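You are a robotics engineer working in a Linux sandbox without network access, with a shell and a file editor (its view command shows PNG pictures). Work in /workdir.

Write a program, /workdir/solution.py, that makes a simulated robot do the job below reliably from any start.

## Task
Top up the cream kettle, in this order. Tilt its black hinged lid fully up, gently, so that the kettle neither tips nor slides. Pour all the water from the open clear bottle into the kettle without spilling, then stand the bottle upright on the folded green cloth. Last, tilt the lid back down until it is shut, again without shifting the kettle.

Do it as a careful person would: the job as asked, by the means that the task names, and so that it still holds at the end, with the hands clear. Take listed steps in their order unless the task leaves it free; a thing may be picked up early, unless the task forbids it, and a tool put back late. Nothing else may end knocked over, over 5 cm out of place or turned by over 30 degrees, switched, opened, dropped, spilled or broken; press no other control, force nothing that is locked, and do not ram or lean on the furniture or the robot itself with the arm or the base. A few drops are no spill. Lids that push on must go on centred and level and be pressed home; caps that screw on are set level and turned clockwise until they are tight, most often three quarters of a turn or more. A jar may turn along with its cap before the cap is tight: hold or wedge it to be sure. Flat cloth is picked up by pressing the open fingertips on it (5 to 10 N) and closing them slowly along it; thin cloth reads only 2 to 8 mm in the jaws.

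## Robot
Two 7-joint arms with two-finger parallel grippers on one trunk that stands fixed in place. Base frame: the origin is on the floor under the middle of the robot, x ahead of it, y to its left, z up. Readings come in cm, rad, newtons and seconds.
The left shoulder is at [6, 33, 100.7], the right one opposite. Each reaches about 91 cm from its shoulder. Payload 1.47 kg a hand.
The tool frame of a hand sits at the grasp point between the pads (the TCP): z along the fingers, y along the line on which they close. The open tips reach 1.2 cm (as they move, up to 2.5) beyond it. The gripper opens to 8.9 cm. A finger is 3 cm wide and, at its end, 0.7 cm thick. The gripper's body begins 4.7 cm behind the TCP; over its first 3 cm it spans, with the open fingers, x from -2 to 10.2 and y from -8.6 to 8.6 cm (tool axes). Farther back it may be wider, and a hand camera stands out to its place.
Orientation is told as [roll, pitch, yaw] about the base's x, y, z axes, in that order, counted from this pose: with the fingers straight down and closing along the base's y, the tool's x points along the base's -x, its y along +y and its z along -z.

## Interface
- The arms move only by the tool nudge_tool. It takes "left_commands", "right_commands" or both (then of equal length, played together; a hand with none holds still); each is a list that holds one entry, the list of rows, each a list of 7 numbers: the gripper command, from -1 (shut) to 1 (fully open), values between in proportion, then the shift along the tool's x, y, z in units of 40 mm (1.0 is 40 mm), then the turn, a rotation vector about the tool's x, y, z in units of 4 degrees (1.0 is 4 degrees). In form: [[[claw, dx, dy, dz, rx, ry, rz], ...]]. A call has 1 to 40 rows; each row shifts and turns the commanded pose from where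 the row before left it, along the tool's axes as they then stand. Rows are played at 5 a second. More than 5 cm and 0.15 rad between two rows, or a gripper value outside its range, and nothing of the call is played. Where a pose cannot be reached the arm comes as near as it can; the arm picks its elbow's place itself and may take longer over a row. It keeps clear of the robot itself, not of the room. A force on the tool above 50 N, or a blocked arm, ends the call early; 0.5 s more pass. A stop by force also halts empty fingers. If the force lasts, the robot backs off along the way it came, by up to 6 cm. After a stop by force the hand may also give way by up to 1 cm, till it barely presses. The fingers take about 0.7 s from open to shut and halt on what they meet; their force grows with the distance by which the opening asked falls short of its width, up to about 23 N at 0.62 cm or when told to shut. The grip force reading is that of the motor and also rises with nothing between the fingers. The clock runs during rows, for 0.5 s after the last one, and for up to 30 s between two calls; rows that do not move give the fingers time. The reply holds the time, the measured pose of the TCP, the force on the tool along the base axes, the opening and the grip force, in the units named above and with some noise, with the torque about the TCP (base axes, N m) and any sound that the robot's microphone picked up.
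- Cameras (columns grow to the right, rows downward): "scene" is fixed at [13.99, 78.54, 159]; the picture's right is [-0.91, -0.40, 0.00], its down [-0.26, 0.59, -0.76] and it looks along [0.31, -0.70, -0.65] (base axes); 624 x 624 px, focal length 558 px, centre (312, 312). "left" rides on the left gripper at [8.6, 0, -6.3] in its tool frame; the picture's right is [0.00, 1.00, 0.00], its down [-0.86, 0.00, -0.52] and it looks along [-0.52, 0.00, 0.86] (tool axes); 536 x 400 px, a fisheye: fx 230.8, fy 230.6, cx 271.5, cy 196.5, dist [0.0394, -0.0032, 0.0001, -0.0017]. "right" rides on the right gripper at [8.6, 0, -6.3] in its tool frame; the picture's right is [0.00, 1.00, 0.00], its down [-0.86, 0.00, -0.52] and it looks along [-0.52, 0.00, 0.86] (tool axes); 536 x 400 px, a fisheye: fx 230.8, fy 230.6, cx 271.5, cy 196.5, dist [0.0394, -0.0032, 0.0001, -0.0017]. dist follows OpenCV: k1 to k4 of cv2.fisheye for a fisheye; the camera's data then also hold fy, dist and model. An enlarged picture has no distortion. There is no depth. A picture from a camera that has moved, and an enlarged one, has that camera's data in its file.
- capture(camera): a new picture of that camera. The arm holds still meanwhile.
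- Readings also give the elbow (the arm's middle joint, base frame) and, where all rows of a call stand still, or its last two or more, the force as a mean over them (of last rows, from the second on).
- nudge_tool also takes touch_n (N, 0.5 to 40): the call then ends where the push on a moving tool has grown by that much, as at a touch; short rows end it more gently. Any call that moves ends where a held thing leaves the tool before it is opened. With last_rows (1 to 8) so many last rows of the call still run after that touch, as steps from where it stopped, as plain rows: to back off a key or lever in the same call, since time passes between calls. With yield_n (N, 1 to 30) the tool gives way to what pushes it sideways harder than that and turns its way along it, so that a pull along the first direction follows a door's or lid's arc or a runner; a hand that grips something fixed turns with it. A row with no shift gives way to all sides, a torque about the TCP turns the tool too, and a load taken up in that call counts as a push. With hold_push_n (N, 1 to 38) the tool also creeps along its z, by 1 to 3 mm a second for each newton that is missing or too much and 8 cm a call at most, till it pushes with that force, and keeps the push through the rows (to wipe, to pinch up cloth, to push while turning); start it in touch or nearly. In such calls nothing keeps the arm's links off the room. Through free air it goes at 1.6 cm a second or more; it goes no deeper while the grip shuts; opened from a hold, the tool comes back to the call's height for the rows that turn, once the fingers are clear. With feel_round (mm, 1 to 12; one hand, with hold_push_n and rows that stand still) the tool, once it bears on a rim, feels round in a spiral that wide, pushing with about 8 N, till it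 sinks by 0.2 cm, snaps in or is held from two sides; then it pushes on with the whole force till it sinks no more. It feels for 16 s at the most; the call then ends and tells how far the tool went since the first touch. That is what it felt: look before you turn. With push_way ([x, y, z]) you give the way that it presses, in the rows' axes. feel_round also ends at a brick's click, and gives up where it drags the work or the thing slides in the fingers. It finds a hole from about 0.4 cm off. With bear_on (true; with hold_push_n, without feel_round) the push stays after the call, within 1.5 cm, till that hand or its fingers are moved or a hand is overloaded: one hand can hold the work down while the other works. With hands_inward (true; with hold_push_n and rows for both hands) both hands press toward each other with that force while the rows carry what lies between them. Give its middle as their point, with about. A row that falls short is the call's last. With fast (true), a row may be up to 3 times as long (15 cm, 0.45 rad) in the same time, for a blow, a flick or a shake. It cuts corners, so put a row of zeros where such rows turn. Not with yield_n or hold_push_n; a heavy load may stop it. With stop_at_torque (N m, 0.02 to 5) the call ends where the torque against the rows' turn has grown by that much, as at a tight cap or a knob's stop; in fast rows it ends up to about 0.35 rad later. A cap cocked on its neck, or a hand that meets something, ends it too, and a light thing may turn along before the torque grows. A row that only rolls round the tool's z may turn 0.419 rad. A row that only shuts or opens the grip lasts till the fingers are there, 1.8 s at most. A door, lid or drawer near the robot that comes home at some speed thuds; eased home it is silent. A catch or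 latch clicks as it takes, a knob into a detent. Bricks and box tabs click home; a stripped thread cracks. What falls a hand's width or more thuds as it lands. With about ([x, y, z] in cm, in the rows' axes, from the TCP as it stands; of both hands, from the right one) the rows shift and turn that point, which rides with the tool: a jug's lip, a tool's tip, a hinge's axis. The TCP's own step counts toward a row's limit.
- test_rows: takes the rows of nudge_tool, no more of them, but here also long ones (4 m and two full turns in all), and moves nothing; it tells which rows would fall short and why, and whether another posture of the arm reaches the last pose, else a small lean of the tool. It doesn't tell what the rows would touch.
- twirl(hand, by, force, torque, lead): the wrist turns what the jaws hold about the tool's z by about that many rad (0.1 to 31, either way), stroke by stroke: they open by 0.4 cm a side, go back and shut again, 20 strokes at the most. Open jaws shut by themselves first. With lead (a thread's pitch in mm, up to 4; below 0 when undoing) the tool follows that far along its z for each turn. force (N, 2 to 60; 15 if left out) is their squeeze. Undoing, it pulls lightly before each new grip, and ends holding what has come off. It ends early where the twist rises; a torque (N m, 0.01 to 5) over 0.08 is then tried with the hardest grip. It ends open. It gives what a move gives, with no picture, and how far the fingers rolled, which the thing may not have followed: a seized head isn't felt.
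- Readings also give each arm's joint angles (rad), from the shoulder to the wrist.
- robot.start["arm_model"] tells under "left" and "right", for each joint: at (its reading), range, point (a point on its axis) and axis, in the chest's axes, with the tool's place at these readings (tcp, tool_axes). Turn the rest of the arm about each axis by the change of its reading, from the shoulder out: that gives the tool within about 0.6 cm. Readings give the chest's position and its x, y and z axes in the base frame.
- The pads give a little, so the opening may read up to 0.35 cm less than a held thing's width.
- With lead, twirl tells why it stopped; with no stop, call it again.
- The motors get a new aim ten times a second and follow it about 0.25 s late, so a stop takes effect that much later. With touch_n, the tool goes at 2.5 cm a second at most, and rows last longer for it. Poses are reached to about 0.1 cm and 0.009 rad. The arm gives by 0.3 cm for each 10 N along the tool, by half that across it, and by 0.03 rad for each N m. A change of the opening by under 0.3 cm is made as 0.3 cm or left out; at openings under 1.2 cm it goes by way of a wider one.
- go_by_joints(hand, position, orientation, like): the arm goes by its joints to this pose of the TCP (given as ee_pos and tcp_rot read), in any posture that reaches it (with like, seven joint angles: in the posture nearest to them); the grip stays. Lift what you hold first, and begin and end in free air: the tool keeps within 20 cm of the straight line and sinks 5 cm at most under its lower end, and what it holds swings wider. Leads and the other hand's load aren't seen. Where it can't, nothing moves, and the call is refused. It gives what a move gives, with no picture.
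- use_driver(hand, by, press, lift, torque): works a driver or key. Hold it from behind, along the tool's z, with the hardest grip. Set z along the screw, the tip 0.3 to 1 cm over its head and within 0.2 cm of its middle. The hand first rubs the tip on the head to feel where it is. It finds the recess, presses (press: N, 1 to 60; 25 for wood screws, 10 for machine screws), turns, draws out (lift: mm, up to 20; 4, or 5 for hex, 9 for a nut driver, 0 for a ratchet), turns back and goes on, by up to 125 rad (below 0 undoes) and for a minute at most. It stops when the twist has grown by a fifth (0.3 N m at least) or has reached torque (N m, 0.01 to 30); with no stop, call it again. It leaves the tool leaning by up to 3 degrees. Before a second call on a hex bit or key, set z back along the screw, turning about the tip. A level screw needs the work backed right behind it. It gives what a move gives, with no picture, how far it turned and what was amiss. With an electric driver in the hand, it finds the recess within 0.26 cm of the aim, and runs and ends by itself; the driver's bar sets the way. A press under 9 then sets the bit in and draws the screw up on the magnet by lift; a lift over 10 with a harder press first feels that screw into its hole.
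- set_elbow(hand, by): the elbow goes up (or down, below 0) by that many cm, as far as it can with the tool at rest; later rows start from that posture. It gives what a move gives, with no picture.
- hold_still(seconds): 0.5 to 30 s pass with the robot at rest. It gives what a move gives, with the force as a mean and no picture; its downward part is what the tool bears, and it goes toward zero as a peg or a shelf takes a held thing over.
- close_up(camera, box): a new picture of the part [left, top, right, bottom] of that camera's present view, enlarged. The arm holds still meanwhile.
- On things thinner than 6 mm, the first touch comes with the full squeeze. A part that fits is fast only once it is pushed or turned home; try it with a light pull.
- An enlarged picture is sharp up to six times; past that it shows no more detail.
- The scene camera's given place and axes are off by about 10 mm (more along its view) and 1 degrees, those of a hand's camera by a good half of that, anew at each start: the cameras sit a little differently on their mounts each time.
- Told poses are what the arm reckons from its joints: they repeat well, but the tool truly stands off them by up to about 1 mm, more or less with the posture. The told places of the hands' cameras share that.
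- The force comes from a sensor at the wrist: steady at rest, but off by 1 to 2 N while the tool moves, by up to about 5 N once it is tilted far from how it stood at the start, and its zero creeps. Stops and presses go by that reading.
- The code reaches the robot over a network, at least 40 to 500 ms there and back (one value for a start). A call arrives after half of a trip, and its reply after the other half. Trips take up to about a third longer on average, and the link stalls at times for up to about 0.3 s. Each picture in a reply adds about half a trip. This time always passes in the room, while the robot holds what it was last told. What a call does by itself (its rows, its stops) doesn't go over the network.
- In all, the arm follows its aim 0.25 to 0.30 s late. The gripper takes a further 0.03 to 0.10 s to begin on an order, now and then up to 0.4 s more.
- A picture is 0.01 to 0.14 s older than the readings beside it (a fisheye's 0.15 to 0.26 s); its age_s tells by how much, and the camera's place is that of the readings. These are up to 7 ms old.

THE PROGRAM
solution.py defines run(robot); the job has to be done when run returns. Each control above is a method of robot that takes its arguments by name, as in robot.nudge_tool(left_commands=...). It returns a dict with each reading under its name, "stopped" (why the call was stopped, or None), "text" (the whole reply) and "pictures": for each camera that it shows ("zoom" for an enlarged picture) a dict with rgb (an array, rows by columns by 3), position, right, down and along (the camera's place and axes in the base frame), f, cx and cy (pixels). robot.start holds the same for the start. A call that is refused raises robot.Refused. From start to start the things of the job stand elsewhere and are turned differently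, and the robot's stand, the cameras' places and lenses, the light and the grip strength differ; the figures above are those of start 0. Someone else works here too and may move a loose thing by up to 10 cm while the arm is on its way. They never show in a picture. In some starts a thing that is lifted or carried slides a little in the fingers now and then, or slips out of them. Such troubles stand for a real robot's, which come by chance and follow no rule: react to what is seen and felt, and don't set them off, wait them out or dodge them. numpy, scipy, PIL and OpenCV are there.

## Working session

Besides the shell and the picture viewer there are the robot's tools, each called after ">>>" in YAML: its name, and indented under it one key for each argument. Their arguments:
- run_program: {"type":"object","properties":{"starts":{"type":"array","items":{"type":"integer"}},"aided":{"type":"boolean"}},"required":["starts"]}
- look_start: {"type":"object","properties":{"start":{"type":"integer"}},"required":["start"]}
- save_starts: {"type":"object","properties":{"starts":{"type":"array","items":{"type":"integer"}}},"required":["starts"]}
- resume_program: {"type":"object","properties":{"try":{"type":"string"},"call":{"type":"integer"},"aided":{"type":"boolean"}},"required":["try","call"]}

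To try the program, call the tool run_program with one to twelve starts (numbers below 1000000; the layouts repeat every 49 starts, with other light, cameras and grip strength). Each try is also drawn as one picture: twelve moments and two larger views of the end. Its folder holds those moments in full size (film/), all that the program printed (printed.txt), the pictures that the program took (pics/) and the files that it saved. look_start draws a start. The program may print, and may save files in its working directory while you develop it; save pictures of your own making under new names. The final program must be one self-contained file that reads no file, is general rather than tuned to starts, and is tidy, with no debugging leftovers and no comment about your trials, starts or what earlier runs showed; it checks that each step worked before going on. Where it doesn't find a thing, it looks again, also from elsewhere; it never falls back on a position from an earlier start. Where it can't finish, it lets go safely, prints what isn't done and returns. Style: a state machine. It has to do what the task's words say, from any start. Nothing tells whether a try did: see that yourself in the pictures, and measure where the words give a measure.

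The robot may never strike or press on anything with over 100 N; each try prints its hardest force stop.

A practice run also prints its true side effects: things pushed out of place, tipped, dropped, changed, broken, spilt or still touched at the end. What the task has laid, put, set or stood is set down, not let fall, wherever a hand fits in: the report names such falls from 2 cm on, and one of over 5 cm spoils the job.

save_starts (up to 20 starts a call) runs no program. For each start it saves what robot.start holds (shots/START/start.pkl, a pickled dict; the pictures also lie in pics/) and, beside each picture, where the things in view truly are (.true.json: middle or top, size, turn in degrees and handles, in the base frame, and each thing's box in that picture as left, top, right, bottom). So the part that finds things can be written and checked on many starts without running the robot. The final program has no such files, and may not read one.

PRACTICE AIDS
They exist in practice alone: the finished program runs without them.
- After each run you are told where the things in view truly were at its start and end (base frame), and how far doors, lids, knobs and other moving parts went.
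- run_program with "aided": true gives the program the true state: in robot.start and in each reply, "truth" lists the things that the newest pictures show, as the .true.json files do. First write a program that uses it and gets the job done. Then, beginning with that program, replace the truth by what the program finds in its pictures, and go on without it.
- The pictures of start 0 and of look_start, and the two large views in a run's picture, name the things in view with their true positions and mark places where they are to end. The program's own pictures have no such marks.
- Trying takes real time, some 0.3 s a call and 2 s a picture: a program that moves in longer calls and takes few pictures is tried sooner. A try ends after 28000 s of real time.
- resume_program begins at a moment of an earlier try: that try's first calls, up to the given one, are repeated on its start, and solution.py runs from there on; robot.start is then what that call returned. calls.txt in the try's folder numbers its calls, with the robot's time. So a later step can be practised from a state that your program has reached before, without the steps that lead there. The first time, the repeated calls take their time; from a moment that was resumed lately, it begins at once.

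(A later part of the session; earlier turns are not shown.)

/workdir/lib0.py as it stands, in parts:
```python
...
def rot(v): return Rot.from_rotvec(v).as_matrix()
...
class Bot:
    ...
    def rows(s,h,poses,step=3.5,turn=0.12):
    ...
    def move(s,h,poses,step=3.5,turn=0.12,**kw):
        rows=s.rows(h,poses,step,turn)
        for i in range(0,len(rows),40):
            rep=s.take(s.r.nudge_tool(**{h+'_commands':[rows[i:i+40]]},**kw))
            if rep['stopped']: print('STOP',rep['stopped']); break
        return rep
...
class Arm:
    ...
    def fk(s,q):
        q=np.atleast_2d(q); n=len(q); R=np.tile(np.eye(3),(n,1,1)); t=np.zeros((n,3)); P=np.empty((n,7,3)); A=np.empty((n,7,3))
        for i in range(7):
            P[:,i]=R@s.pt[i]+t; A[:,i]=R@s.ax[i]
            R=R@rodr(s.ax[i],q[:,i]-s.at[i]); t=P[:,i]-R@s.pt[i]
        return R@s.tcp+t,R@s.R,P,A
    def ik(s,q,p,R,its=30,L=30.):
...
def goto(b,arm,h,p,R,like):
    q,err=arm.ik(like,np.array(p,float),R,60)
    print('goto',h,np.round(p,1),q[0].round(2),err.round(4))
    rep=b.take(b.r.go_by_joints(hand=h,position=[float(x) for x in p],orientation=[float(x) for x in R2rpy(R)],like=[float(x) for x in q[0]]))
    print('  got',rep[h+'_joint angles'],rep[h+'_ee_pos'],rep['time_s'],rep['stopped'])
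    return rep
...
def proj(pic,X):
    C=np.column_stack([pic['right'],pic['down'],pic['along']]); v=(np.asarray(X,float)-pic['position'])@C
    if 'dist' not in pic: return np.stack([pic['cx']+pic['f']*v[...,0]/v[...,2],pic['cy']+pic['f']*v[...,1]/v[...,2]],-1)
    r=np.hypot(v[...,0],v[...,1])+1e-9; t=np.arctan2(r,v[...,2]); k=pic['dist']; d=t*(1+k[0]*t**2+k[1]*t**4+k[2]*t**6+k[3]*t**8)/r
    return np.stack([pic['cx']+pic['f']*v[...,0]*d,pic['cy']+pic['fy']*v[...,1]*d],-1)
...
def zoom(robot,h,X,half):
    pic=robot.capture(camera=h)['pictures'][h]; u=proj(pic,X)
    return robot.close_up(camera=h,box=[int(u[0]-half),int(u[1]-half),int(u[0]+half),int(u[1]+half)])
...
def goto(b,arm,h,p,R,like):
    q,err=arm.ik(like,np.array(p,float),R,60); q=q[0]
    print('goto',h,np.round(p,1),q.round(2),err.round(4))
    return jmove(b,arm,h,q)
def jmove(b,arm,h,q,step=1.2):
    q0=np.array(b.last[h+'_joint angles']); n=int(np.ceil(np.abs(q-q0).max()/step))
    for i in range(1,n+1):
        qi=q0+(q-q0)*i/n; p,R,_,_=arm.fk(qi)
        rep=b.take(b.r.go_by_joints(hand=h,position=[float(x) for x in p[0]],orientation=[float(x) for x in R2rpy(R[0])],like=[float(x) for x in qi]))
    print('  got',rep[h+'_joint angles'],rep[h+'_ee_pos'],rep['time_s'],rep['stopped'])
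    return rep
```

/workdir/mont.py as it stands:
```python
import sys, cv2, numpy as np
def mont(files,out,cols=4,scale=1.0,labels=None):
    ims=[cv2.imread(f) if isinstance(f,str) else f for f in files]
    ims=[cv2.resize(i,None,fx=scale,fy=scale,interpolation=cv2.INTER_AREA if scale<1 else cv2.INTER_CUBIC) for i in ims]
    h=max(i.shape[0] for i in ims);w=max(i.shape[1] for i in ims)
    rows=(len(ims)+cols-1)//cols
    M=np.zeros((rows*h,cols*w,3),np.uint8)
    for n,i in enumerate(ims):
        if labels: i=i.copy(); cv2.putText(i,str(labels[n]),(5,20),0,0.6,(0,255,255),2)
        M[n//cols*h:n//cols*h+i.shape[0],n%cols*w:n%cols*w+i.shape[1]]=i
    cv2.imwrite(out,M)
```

>>> run_program:
  starts: [28]
  aided: true

```text
start 28: the program crashed; ended at 12 s after 7 calls; force stops 0; side effects: none; picture: runs/009_start28/film.png
truly, at the start (base frame, cm): kettle lid middle [55.1, -25.3, 95.9], turned to -0.0 degrees (shut 0.0, open 82.0); water bottle middle [63.9, 8.7, 86.6], turned -27.0 degrees; kettle middle [56.7, -27.7, 85.8], turned -54.0 degrees; folded cleaning cloth middle [60.9, 35.3, 77.0], turned -162.0 degrees
truly, at the end (base frame, cm): kettle lid middle [55.1, -25.3, 95.9], turned to -0.0 degrees (shut 0.0, open 82.0); water bottle middle [63.9, 8.7, 86.6], turned -27.0 degrees; kettle middle [56.7, -27.7, 85.8], turned -54.0 degrees; folded cleaning cloth middle [60.9, 35.3, 77.0], turned -162.0 degrees; kettle switch middle [50.3, -35.2, 78.2], turned to -0.0 degrees (shut 0.0, open 14.0)
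truly, parts that move: kettle lid turns from 0 (shut) to 82 (open) degrees: -0 at the start, -0 to -0 on the way, -0 at the end; kettle switch turns from 0 (shut) to 14 (open) degrees: -0 at the start, -0 to -0 on the way, -0 at the end
goto right [ 42 -40 125] [-0.07 -0.46 -0.1   1.74  0.    1.57 -0.17] [0.]
  got [-0.068, -0.459, -0.106, 1.738, 0.005, 1.574, -0.171] [42.0, -40.0, 124.98] 4.3 None
goto left [ 50  33 115] [-0.   -0.09 -0.    1.62 -0.    1.62 -0.  ] [0.0001]
  got [0.0, -0.087, -0.003, 1.613, 0.003, 1.621, 0.002] [50.02, 33.04, 114.97] 9.7 None
goto right [ 50.  -15.2 123.9] [-0.3   0.04  0.16  2.21  1.94  2.   -2.12] [0.]
Traceback (most recent call last):
  File "solution.py", line 9, in run
    p,R=look_pose(np.array([50,-25,128.]),[50,33,128.],[0,0,1]); goto(b,A['right'],'right',p,R,[0,0.3,0.3,1.6,1.0,1.4,-1.0])
                                                                 ~~~~^^^^^^^^^^^^^^^^^^^^^^^^^^^^^^^^^^^^^^^^^^^^^^^^^^^^^^^
  File "/workdir/lib0.py", line 87, in goto
    return jmove(b,arm,h,q)
  File "/workdir/lib0.py", line 92, in jmove
    rep=b.take(b.r.go_by_joints(hand=h,position=[float(x) for x in p[0]],orientation=[float(x) for x in R2rpy(R[0])],like=[float(x) for x in qi]))
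               ~~~~~~~~~~~~~~~~^^^^^^^^^^^^^^^^^^^^^^^^^^^^^^^^^^^^^^^^^^^^^^^^^^^^^^^^^^^^^^^^^^^^^^^^^^^^^^^^^^^^^^^^^^^^^^^^^^^^^^^^^^^^^^^^^^
Refused: it found no way there; nothing moved
```

```bash
cd /workdir; cat > t.py <<'E'
from lib0 import *
d=pickle.load(open('shots/28/start.pkl','rb'))
a=Arm(d['arm_model']['right'],np.array(d['chest position']))
q0=np.array([-0.068, -0.459, -0.106, 1.738, 0.005, 1.574, -0.171]); q1=np.array([-0.3,0.04,0.16,2.21,1.94,2.,-2.12])
for t in np.linspace(0,1,11):
    p,R,P,A=a.fk(q0+(q1-q0)*t); print(round(t,1),p.round(1),R[0,:,2].round(2),P[0,4].round(1))
E
python3 t.py; cat runs/009_start28/calls.txt
```

```text
0.0 [[ 42. -40. 125.]] [ 0.29  0.   -0.96] [ 27.8 -38.8 146.5]
0.1 [[ 42.6 -34.7 121.2]] [ 0.18  0.2  -0.96] [ 30.8 -38.5 143.8]
0.2 [[ 42.6 -29.6 118.5]] [ 0.07  0.39 -0.92] [ 33.5 -38.3 141. ]
0.3 [[ 42.4 -24.9 116.9]] [-0.04  0.57 -0.82] [ 35.9 -38.2 138. ]
0.4 [[ 42.3 -20.6 116.3]] [-0.13  0.72 -0.68] [ 38.  -38.2 134.8]
0.5 [[ 42.4 -17.2 116.7]] [-0.19  0.84 -0.5 ] [ 39.8 -38.2 131.5]
0.6 [[ 42.9 -14.6 117.8]] [-0.21  0.93 -0.3 ] [ 41.2 -38.2 128.1]
0.7 [[ 44.  -13.1 119.4]] [-0.21  0.98 -0.08] [ 42.3 -38.3 124.6]
0.8 [[ 45.6 -12.7 121.1]] [-0.16  0.98  0.14] [ 43.  -38.4 121.1]
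0.9 [[ 47.6 -13.4 122.6]] [-0.09  0.94  0.34] [ 43.4 -38.4 117.7]
1.0 [[ 50.  -15.2 123.7]] [0.   0.85 0.52] [ 43.5 -38.4 114.3]
1 2.1 s go_by_joints
2 4.3 s go_by_joints
3 6.1 s go_by_joints
4 7.9 s go_by_joints
5 9.7 s go_by_joints
6 11.8 s go_by_joints
```

```bash
cd /workdir; python3 - <<'E'
s=open('solution.py').read()
s=s.replace("goto(b,A['right'],'right',p,R,[0,0.3,0.3,1.6,1.0,1.4,-1.0])","""q=A['right'].ik([0,0.3,0.3,1.6,1.0,1.4,-1.0],p,R,60)[0][0]
    try: jmove(b,A['right'],'right',q,0.25)
    except robot.Refused as e:
        print(e,b.last['text'])
        print(robot.test_rows(right_commands=[b.rows('right',[(p,R)])])['text'])
        print(b.move('right',[(p,R)])['text'])""")
open('solution.py','w').write(s)
E
```

```text
(no output)
```

>>> run_program:
  starts: [28]
  aided: true

```text
start 28: the program ran to its end; ended at 49 s after 41 calls; force stops 0; side effects: none; picture: runs/010_start28/film.png
truly, at the start (base frame, cm): kettle lid middle [55.1, -25.3, 95.9], turned to -0.0 degrees (shut 0.0, open 82.0); water bottle middle [63.9, 8.7, 86.6], turned -27.0 degrees; kettle middle [56.7, -27.7, 85.8], turned -54.0 degrees; folded cleaning cloth middle [60.9, 35.3, 77.0], turned -162.0 degrees
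truly, at the end (base frame, cm): kettle lid middle [55.1, -25.3, 95.9], turned to -0.0 degrees (shut 0.0, open 82.0); water bottle middle [63.9, 8.7, 86.6], turned -27.0 degrees; kettle middle [56.7, -27.7, 85.8], turned -54.0 degrees; folded cleaning cloth middle [60.9, 35.3, 77.0], turned -162.0 degrees; perforated coating rack middle [84.6, 78.4, 118.9], turned -88.0 degrees
truly, parts that move: kettle lid turns from 0 (shut) to 82 (open) degrees: -0 at the start, -0 to -0 on the way, -0 at the end; kettle switch turns from 0 (shut) to 14 (open) degrees: -0 at the start, -0 to -0 on the way, -0 at the end

36.5 [47.85, 58.11, 78.4] F [-0.3, -0.7, 2.2] M [0.08, 0.03, 0.01] op 0.0 16.3 lid -0.0 [[54.2, -24.1, 98.2]] [56.7, -27.7, 85.8] -54.0 None [-0.339, 0.356, -0.204, 2.169, 0.126, 0.625, 0.937]
37.5 [47.85, 58.11, 78.4] F [-1.1, -1.2, 5.0] M [0.08, 0.06, 0.0] op 0.0 16.7 lid -0.0 [[54.2, -24.1, 98.2]] [56.7, -27.7, 85.8] -54.0 None [-0.339, 0.358, -0.204, 2.169, 0.126, 0.625, 0.937]
38.4 [47.85, 58.11, 78.4] F [-1.9, -1.8, 7.0] M [0.07, 0.11, 0.0] op 0.0 16.7 lid -0.0 [[54.2, -24.1, 98.2]] [56.7, -27.7, 85.8] -54.0 None [-0.339, 0.358, -0.204, 2.169, 0.126, 0.625, 0.937]
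39.2 [47.85, 58.11, 78.4] F [-3.0, -2.1, 9.0] M [0.04, 0.08, 0.02] op 0.0 16.5 lid -0.0 [[54.2, -24.1, 98.2]] [56.7, -27.7, 85.8] -54.0 None [-0.339, 0.358, -0.204, 2.169, 0.126, 0.625, 0.937]
40.1 [47.85, 58.11, 78.4] F [-2.9, -2.0, 9.0] M [0.01, 0.1, 0.02] op 0.0 16.8 lid -0.0 [[54.2, -24.1, 98.2]] [56.7, -27.7, 85.8] -54.0 None [-0.339, 0.358, -0.204, 2.169, 0.126, 0.625, 0.937]
41.1 [47.85, 58.11, 78.4] F [-2.8, -2.2, 9.1] M [0.05, 0.1, 0.0] op 0.0 17.3 lid -0.0 [[54.2, -24.1, 98.2]] [56.7, -27.7, 85.8] -54.0 None [-0.339, 0.358, -0.204, 2.169, 0.126, 0.625, 0.937]
42.0 [47.85, 58.11, 78.4] F [-3.0, -2.2, 8.9] M [0.04, 0.08, 0.02] op 0.0 16.8 lid -0.0 [[54.2, -24.1, 98.2]] [56.7, -27.7, 85.8] -54.0 None [-0.339, 0.358, -0.204, 2.169, 0.126, 0.625, 0.937]
42.9 [47.85, 58.11, 78.4] F [-2.1, -1.6, 6.9] M [0.05, 0.05, 0.0] op 0.0 17.3 lid -0.0 [[54.2, -24.1, 98.2]] [56.7, -27.7, 85.8] -54.0 None [-0.337, 0.358, -0.204, 2.169, 0.126, 0.625, 0.937]
43.8 [47.85, 58.11, 78.4] F [-1.0, -1.2, 4.9] M [0.07, 0.07, 0.0] op 0.0 17.2 lid -0.0 [[54.2, -24.1, 98.2]] [56.7, -27.7, 85.8] -54.0 None [-0.337, 0.358, -0.204, 2.169, 0.124, 0.625, 0.937]
44.7 [47.85, 58.11, 78.4] F [-0.5, -0.7, 2.9] M [0.08, 0.0, 0.0] op 0.0 17.0 lid -0.0 [[54.2, -24.1, 98.2]] [56.7, -27.7, 85.8] -54.0 None [-0.337, 0.358, -0.204, 2.169, 0.124, 0.625, 0.937]
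45.6 [47.84, 58.11, 78.4] F [0.5, -0.2, 1.2] M [0.05, 0.04, -0.01] op 0.0 17.2 lid -0.0 [[54.2, -24.1, 98.2]] [56.7, -27.7, 85.8] -54.0 None [-0.337, 0.356, -0.204, 2.169, 0.126, 0.627, 0.935]
46.5 [47.82, 58.09, 78.53] F [0.4, -0.1, 0.2] M [0.03, 0.05, 0.0] op 0.0 16.7 lid -0.0 [[54.2, -24.1, 98.2]] [56.7, -27.7, 85.8] -54.0 None [-0.337, 0.354, -0.204, 2.169, 0.126, 0.628, 0.937]
47.5 [47.83, 58.1, 78.63] F [0.1, -0.4, 0.2] M [0.06, 0.01, -0.01] op 0.0 17.1 lid -0.0 [[54.2, -24.1, 98.2]] [56.7, -27.7, 85.8] -54.0 None [-0.337, 0.353, -0.204, 2.169, 0.124, 0.632, 0.937]
```

```bash
cd /workdir; cut -c1-250 runs/010_start28/printed.txt | head -90 | grep -v -e chest -e moment -e finger_f; cat runs/010_start28/calls.txt | head -22;  python3 -c "
from mont import *
import glob
f=sorted(glob.glob('runs/010_start28/pics/*zoom.png'))
mont(f,'view/a.png',3,1.15)
"; cat runs/010_start28/pics/*zoom.json
```

```text
goto right [ 42 -40 125] [-0.07 -0.46 -0.1   1.74  0.    1.57 -0.17] [0.]
  got [-0.068, -0.459, -0.106, 1.738, 0.005, 1.574, -0.171] [42.0, -40.0, 124.98] 4.3 None
goto left [ 50  33 115] [-0.   -0.09 -0.    1.62 -0.    1.62 -0.  ] [0.0001]
  got [0.0, -0.087, -0.003, 1.613, 0.003, 1.621, 0.002] [50.02, 33.04, 114.97] 9.7 None
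  got [-0.099, 0.035, -0.044, 2.204, 1.941, 2.0, -2.122] [50.0, -15.15, 123.91] 19.2 None
goto left [ 50  33 115] [-0.04 -0.09  0.03  1.62  0.    1.62  1.57] [0.0001]
  got [-0.058, -0.093, 0.052, 1.618, 0.007, 1.614, 1.562] [50.02, 33.05, 114.98] 24.6 None
35.7 [47.84, 58.11, 78.4] F [0.1, -0.4, 0.4] M [0.06, 0.01, 0.01] op 0.0 16.8 lid -0.0 [[54.2, -24.1, 98.2]] [56.7, -27.7, 85.8] -54.0 stopped in row 11 (left hand): the force on the tool changed by as much as was asked; the commanded pose now lies o
time_s: 35.7
left_ee_pos: [47.84, 58.11, 78.4]
left_tcp_rot: [0.002, -0.001, -1.574]
left_contact_force: [0.1, -0.4, 0.4]
left_opening: 0.0
left_joint angles: [-0.339, 0.356, -0.204, 2.169, 0.126, 0.627, 0.937]
left_elbow: [19.81, 39.0, 126.4]
right_ee_pos: [49.99, -15.17, 123.88]
right_tcp_rot: [3.138, 1.03, 1.567]
right_contact_force: [-0.6, -0.5, -1.0]
right_opening: 8.88
right_joint angles: [-0.099, 0.037, -0.044, 2.206, 1.941, 2.002, -2.122]
right_elbow: [12.31, -33.9, 129.79]
left joints allow a turn about the tool's z of: [4.712, -2.793]
stopped in row 11 (left hand): the force on the tool changed by as much as was asked; the commanded pose now lies on the row's line, as far along as the tool got
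36.5 [47.85, 58.11, 78.4] F [-0.3, -0.7, 2.2] M [0.08, 0.03, 0.01] op 0.0 16.3 lid -0.0 [[54.2, -24.1, 98.2]] [56.7, -27.7, 85.8] -54.0 None [-0.339, 0.356, -0.204, 2.169, 0.126, 0.625, 0.937]
37.5 [47.85, 58.11, 78.4] F [-1.1, -1.2, 5.0] M [0.08, 0.06, 0.0] op 0.0 16.7 lid -0.0 [[54.2, -24.1, 98.2]] [56.7, -27.7, 85.8] -54.0 None [-0.339, 0.358, -0.204, 2.169, 0.126, 0.625, 0.937]
38.4 [47.85, 58.11, 78.4] F [-1.9, -1.8, 7.0] M [0.07, 0.11, 0.0] op 0.0 16.7 lid -0.0 [[54.2, -24.1, 98.2]] [56.7, -27.7, 85.8] -54.0 None [-0.339, 0.358, -0.204, 2.169, 0.126, 0.625, 0.937]
39.2 [47.85, 58.11, 78.4] F [-3.0, -2.1, 9.0] M [0.04, 0.08, 0.02] op 0.0 16.5 lid -0.0 [[54.2, -24.1, 98.2]] [56.7, -27.7, 85.8] -54.0 None [-0.339, 0.358, -0.204, 2.169, 0.126, 0.625, 0.937]
40.1 [47.85, 58.11, 78.4] F [-2.9, -2.0, 9.0] M [0.01, 0.1, 0.02] op 0.0 16.8 lid -0.0 [[54.2, -24.1, 98.2]] [56.7, -27.7, 85.8] -54.0 None [-0.339, 0.358, -0.204, 2.169, 0.126, 0.625, 0.937]
41.1 [47.85, 58.11, 78.4] F [-2.8, -2.2, 9.1] M [0.05, 0.1, 0.0] op 0.0 17.3 lid -0.0 [[54.2, -24.1, 98.2]] [56.7, -27.7, 85.8] -54.0 None [-0.339, 0.358, -0.204, 2.169, 0.126, 0.625, 0.937]
42.0 [47.85, 58.11, 78.4] F [-3.0, -2.2, 8.9] M [0.04, 0.08, 0.02] op 0.0 16.8 lid -0.0 [[54.2, -24.1, 98.2]] [56.7, -27.7, 85.8] -54.0 None [-0.339, 0.358, -0.204, 2.169, 0.126, 0.625, 0.937]
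42.9 [47.85, 58.11, 78.4] F [-2.1, -1.6, 6.9] M [0.05, 0.05, 0.0] op 0.0 17.3 lid -0.0 [[54.2, -24.1, 98.2]] [56.7, -27.7, 85.8] -54.0 None [-0.337, 0.358, -0.204, 2.169, 0.126, 0.625, 0.937]
43.8 [47.85, 58.11, 78.4] F [-1.0, -1.2, 4.9] M [0.07, 0.07, 0.0] op 0.0 17.2 lid -0.0 [[54.2, -24.1, 98.2]] [56.7, -27.7, 85.8] -54.0 None [-0.337, 0.358, -0.204, 2.169, 0.124, 0.625, 0.937]
44.7 [47.85, 58.11, 78.4] F [-0.5, -0.7, 2.9] M [0.08, 0.0, 0.0] op 0.0 17.0 lid -0.0 [[54.2, -24.1, 98.2]] [56.7, -27.7, 85.8] -54.0 None [-0.337, 0.358, -0.204, 2.169, 0.124, 0.625, 0.937]
45.6 [47.84, 58.11, 78.4] F [0.5, -0.2, 1.2] M [0.05, 0.04, -0.01] op 0.0 17.2 lid -0.0 [[54.2, -24.1, 98.2]] [56.7, -27.7, 85.8] -54.0 None [-0.337, 0.356, -0.204, 2.169, 0.126, 0.627, 0.935]
46.5 [47.82, 58.09, 78.53] F [0.4, -0.1, 0.2] M [0.03, 0.05, 0.0] op 0.0 16.7 lid -0.0 [[54.2, -24.1, 98.2]] [56.7, -27.7, 85.8] -54.0 None [-0.337, 0.354, -0.204, 2.169, 0.126, 0.628, 0.937]
47.5 [47.83, 58.1, 78.63] F [0.1, -0.4, 0.2] M [0.06, 0.01, -0.01] op 0.0 17.1 lid -0.0 [[54.2, -24.1, 98.2]] [56.7, -27.7, 85.8] -54.0 None [-0.337, 0.353, -0.204, 2.169, 0.124, 0.632, 0.937]
1 2.1 s go_by_joints
2 4.3 s go_by_joints
3 6.1 s go_by_joints
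4 7.9 s go_by_joints
5 9.7 s go_by_joints
6 11.0 s go_by_joints
7 12.2 s go_by_joints
8 13.3 s go_by_joints
9 14.5 s go_by_joints
10 15.7 s go_by_joints
11 16.8 s go_by_joints
12 18.0 s go_by_joints
13 19.2 s go_by_joints
14 19.3 s close_up
15 19.5 s close_up
16 20.9 s nudge_tool
17 21.0 s close_up
18 22.9 s go_by_joints
19 24.6 s go_by_joints
20 24.8 s close_up
21 26.1 s nudge_tool
22 26.3 s close_up
{"position": [49.99, -25.1, 127.99], "right": [1.0, 0.0007, 0.002], "down": [0.002, -0.0009, -1.0], "along": [-0.0007, 1.0, -0.0009], "f": 547.2, "cx": 272.4, "cy": 272.4, "age_s": 0.221}{"position": [50.0, -25.12, 127.97], "right": [1.0, 0.0006, 0.0013], "down": [0.0013, -0.0005, -1.0], "along": [-0.0006, 1.0, -0.0005], "f": 268.0, "cx": 271.6, "cy": 259.4, "age_s": 0.231}{"position": [50.0, -25.12, 127.97], "right": [1.0, 0.0009, 0.001], "down": [0.001, -0.0006, -1.0], "along": [-0.0009, 1.0, -0.0006], "f": 948.1, "cx": 275.0, "cy": 71.0, "age_s": 0.232}{"position": [50.0, -25.12, 127.97], "right": [1.0, 0.0009, 0.0009], "down": [0.0009, -0.0006, -1.0], "along": [-0.0009, 1.0, -0.0006], "f": 948.1, "cx": 275.0, "cy": 71.0, "age_s": 0.226}{"position": [50.0, -25.12, 127.97], "right": [1.0, 0.0009, 0.0009], "down": [0.0009, -0.0006, -1.0], "along": [-0.0009, 1.0, -0.0006], "f": 948.1, "cx": 275.0, "cy": 71.0, "age_s": 0.226}{"position": [50.0, -25.12, 127.97], "right": [1.0, 0.0009, 0.0009], "down": [0.0009, -0.0006, -1.0], "along": [-0.0009, 1.0, -0.0006], "f": 948.1, "cx": 275.0, "cy": 71.0, "age_s": 0.216}
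```

View /workdir/view/a.png

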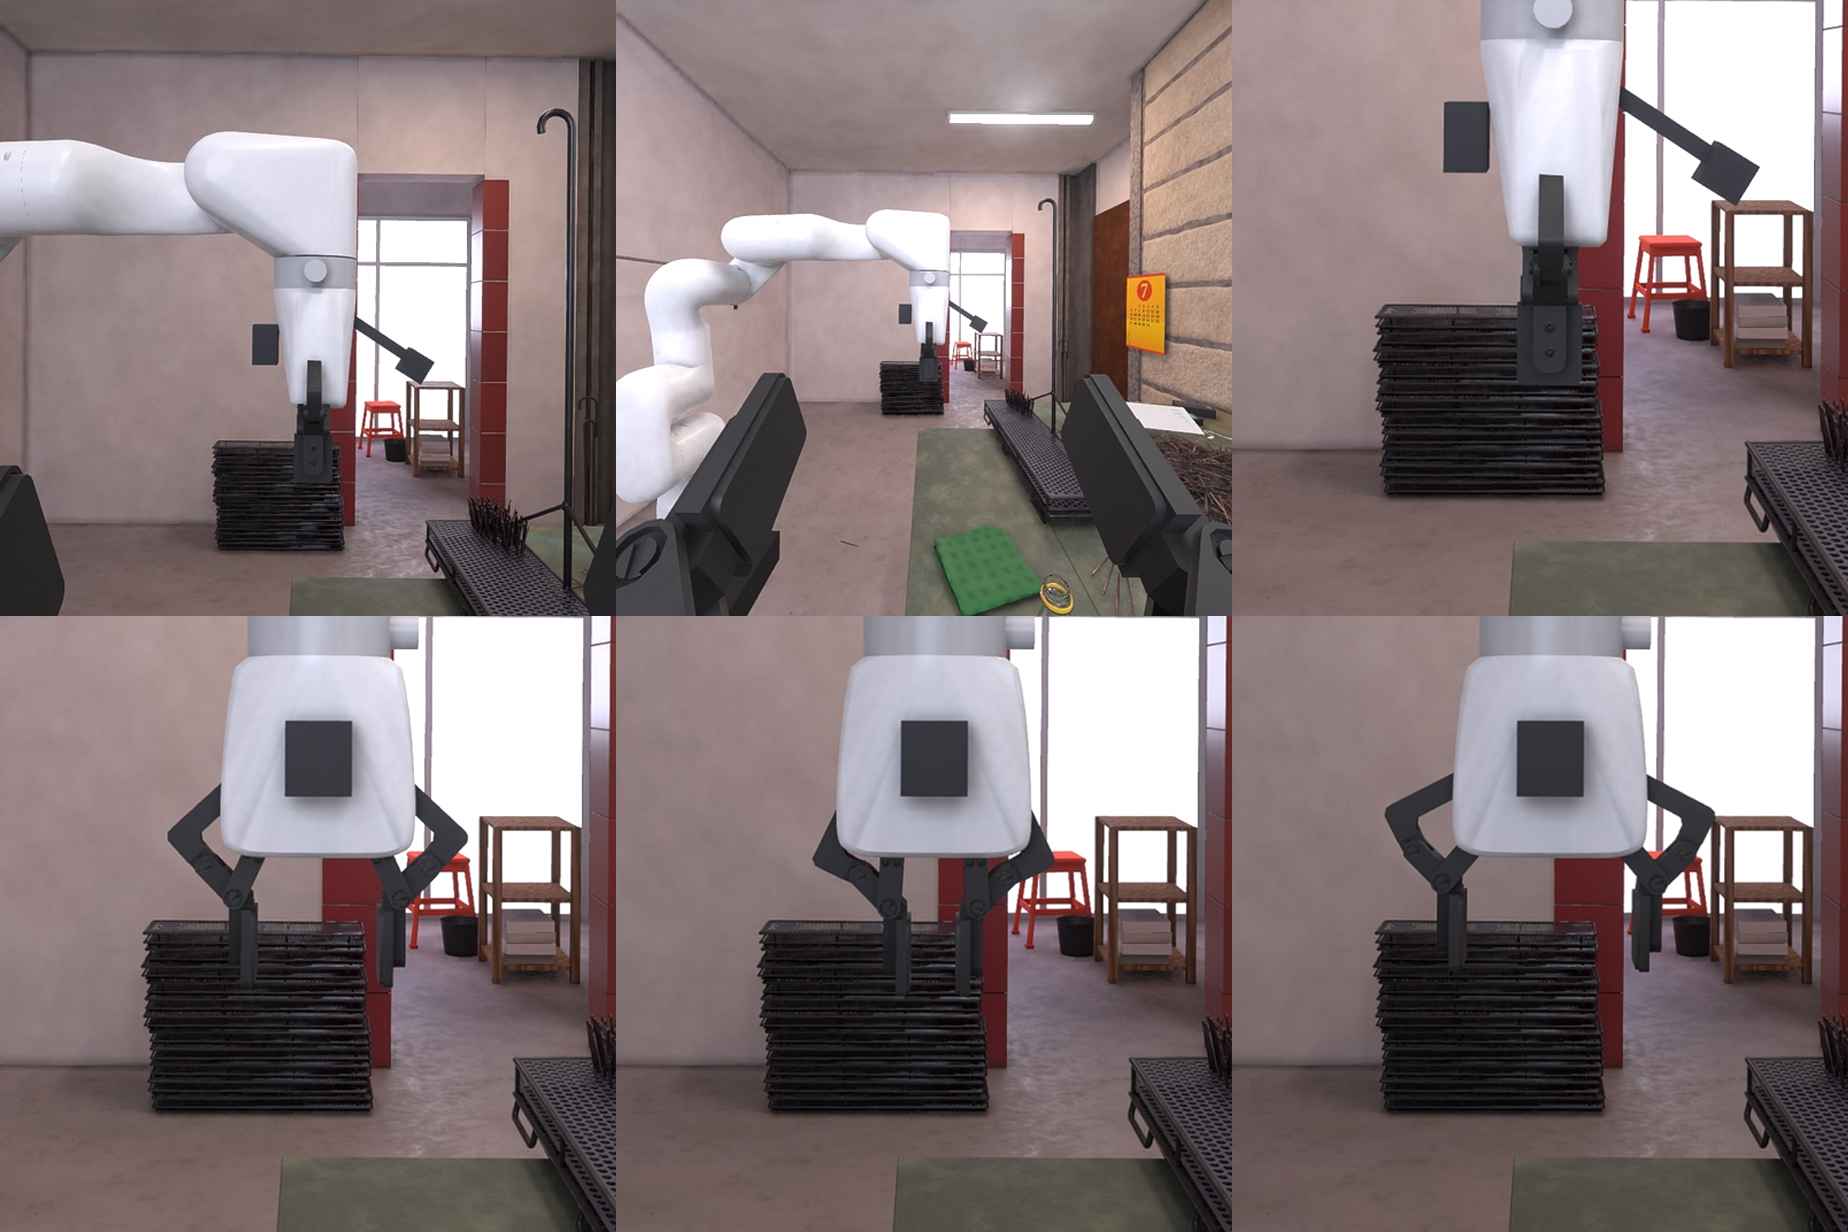

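```bash
cd /workdir; cat > t.py <<'E'
from lib0 import *
import cv2
from mont import mont
# spheres: link index (after joint i, 0-based), position at q=0 relative to the shoulder (x,y,z), radius
SP=[(0,0,0,0,6),(1,0,7,0,5.5),(1,0,6,8,5.5),(1,0,2,15,5.5),(2,0,0,22,5),(2,5.25,0,29.3,5),(3,5.25,-6.5,29.3,5),(3,-1,-4,34,5),(3,-2.5,0,41,5),(3,-2.5,0,47,4.5),(4,-2.5,3,54,4.5),(4,-2.5,6.5,59,3.5),(4,-2.5,6,63.5,4),(5,-2.5,0,63.5,4.5),(5,-10.1,0,63.5,4.3),(5,-10.1,0,70,4.3)]
out=[]
for s in (0,4,9,8,12,2):
    d=pickle.load(open(f'shots/{s}/start.pkl','rb')); pic=d['pictures']['scene']; im=pic['rgb'][...,::-1].copy()
    for h in ('left','right'):
        a=Arm(d['arm_model'][h],np.array(d['chest position']))
        def frames(q):
            R=np.eye(3); t=np.zeros(3); F=[]
            for i in range(7):
                P=R@a.pt[i]+t; R=R@rot(a.ax[i]*(q[i]-a.at[i])); t=P-R@a.pt[i]; F.append((R,t))
            return F
        F0=frames(np.zeros(7))
        for l,x,y,z,r in SP:
            R,t=F0[l]; X=R.T@(a.pt[0]+[x,y,z]-t)
            dep=(X-pic['position'])@pic['along']
            if dep>5:
                u=proj(pic,X); cv2.circle(im,tuple(int(v) for v in u),int(pic['f']*r/dep),(0,0,255) if h=='left' else (255,0,0),1)
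    out.append(im)
mont(out,'view/a.png',3,1)
E
python3 t.py
```

```text
(no output)
```

View /workdir/view/a.png

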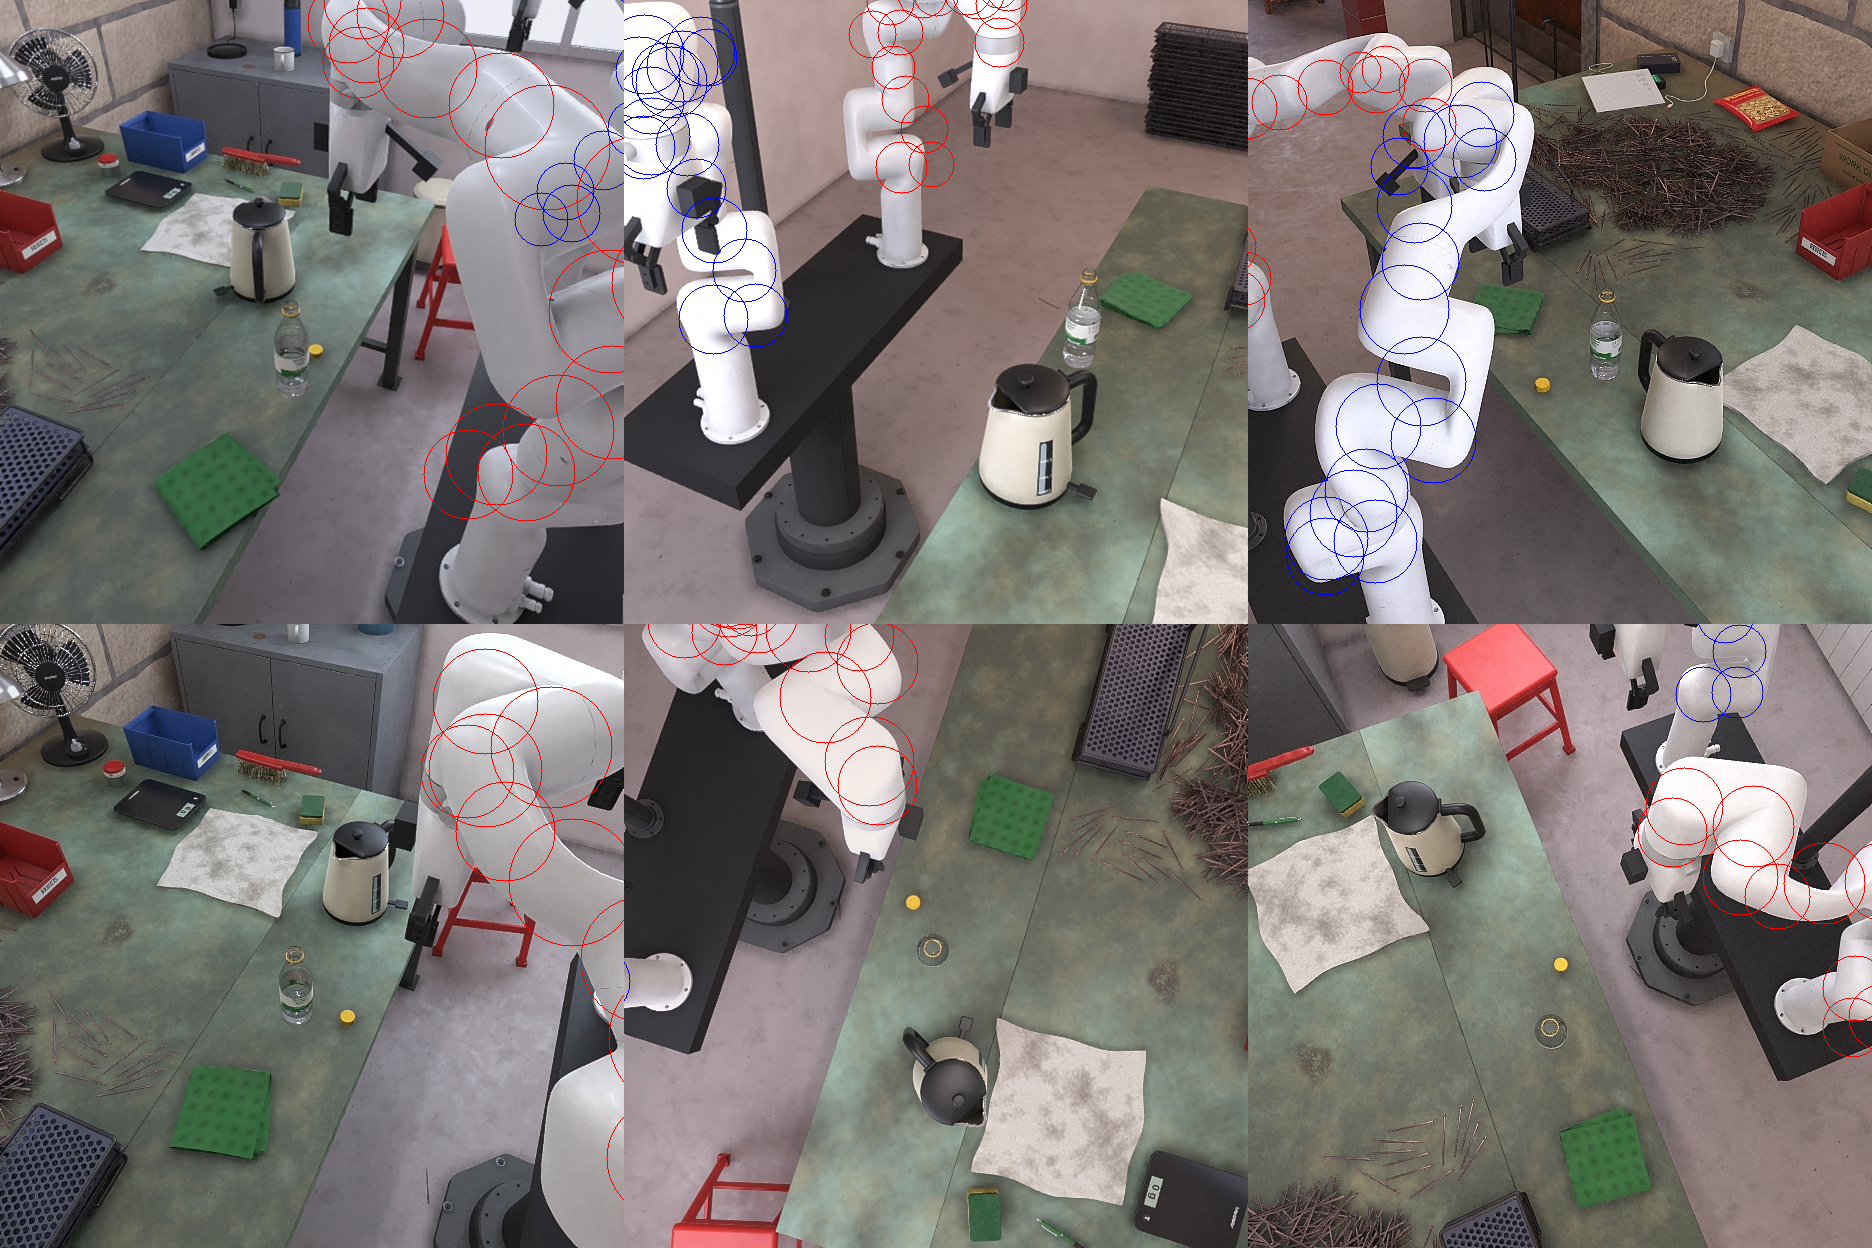

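```bash
cd /workdir; python3 - <<'E'
s=open('t.py').read()
import re
s=re.sub(r"SP=\[.*\]\n","SP=[(0,0,0,0,6),(1,0,8,0,6),(1,0,8,9,6),(1,0,0,14,6),(2,0,0,22,6),(2,5.25,0,29.3,6),(3,5.25,-9,29.3,5.5),(3,-1,-9,37,6),(3,-2.5,0,39,5.5),(3,-2.5,0,46,5),(4,-2.5,-4,53,5),(4,-2.5,-7,58,4),(4,-2.5,-6,63.5,4.5),(5,-2.5,2,63.5,4.8),(5,-10.1,0,63.5,4.8),(5,-10.1,0,70,4.5)]\n",s)
s=s.replace("[x,y,z]-t","[x,y if h=='right' else -y,z]-t").replace("(0,4,9,8,12,2)","(0,4,9,8,32,58)")
open('t.py','w').write(s)
E
python3 t.py
```

```text
(no output)
```

View /workdir/view/a.png

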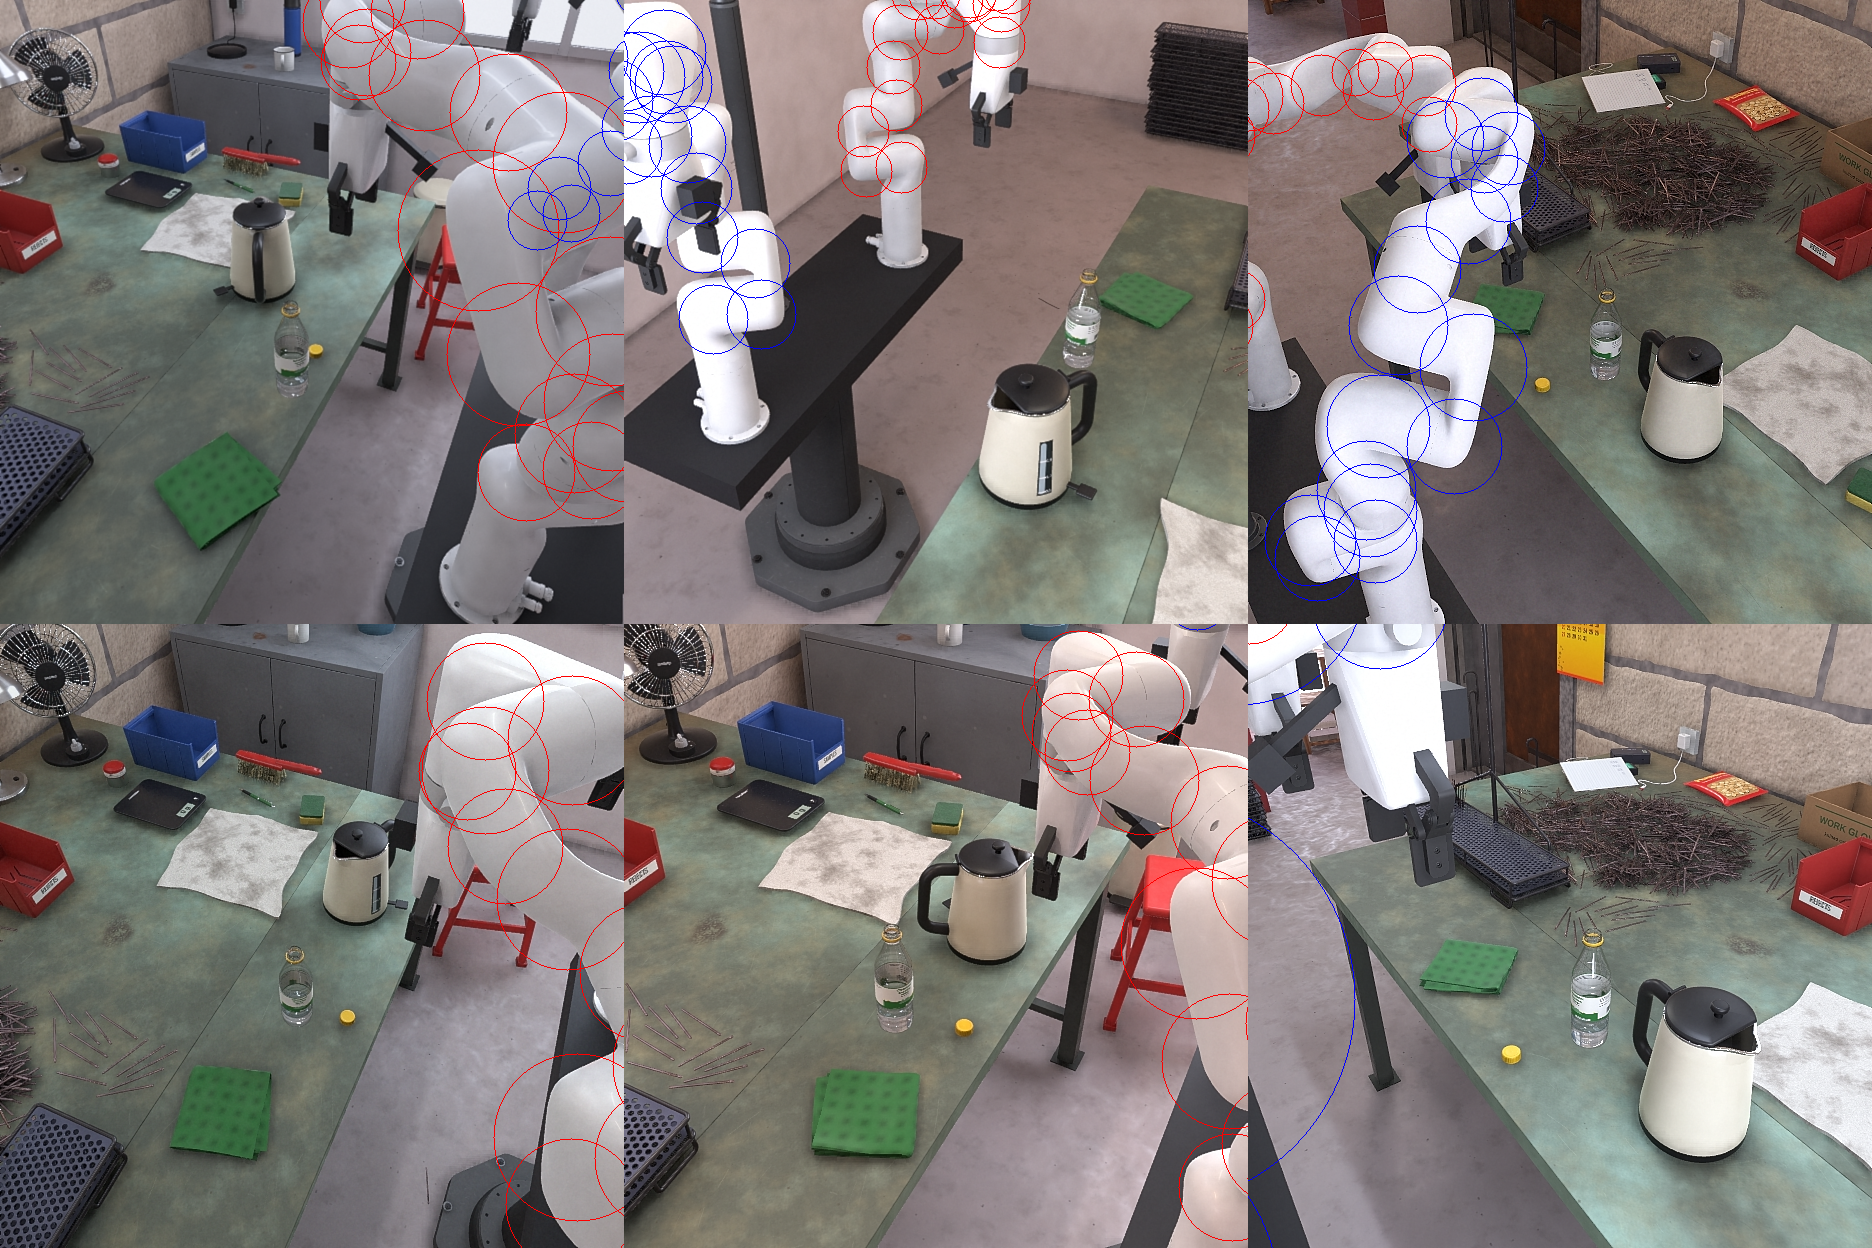

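```bash
cd /workdir; cat > t.py <<'E'
from lib0 import *
import cv2
from mont import mont
out=[]
for s in (13,21,43,40,4,33):
    d=pickle.load(open(f'shots/{s}/start.pkl','rb')); pic=d['pictures']['left' if s in (4,33) else 'scene']
    xs=np.arange(115,25,-0.2); ys=np.arange(85,-75,-0.2)
    X=np.stack(np.broadcast_arrays(xs[:,None],ys[None],76.),-1); u=proj(pic,X).astype(np.float32)
    im=cv2.remap(pic['rgb'][...,::-1],u[...,0],u[...,1],cv2.INTER_LINEAR)
    for x in range(40,115,20): cv2.line(im,(0,int((115-x)*5)),(800,int((115-x)*5)),(255,255,0),1); cv2.putText(im,str(x),(0,int((115-x)*5)),0,0.4,(0,255,255))
    for y in range(-60,85,20): cv2.line(im,(int((85-y)*5),0),(int((85-y)*5),450),(255,255,0),1); cv2.putText(im,str(y),(int((85-y)*5),440),0,0.4,(0,255,255))
    out.append(im)
mont(out,'view/a.png',2,1)
E
python3 t.py
```

```text
(no output)
```

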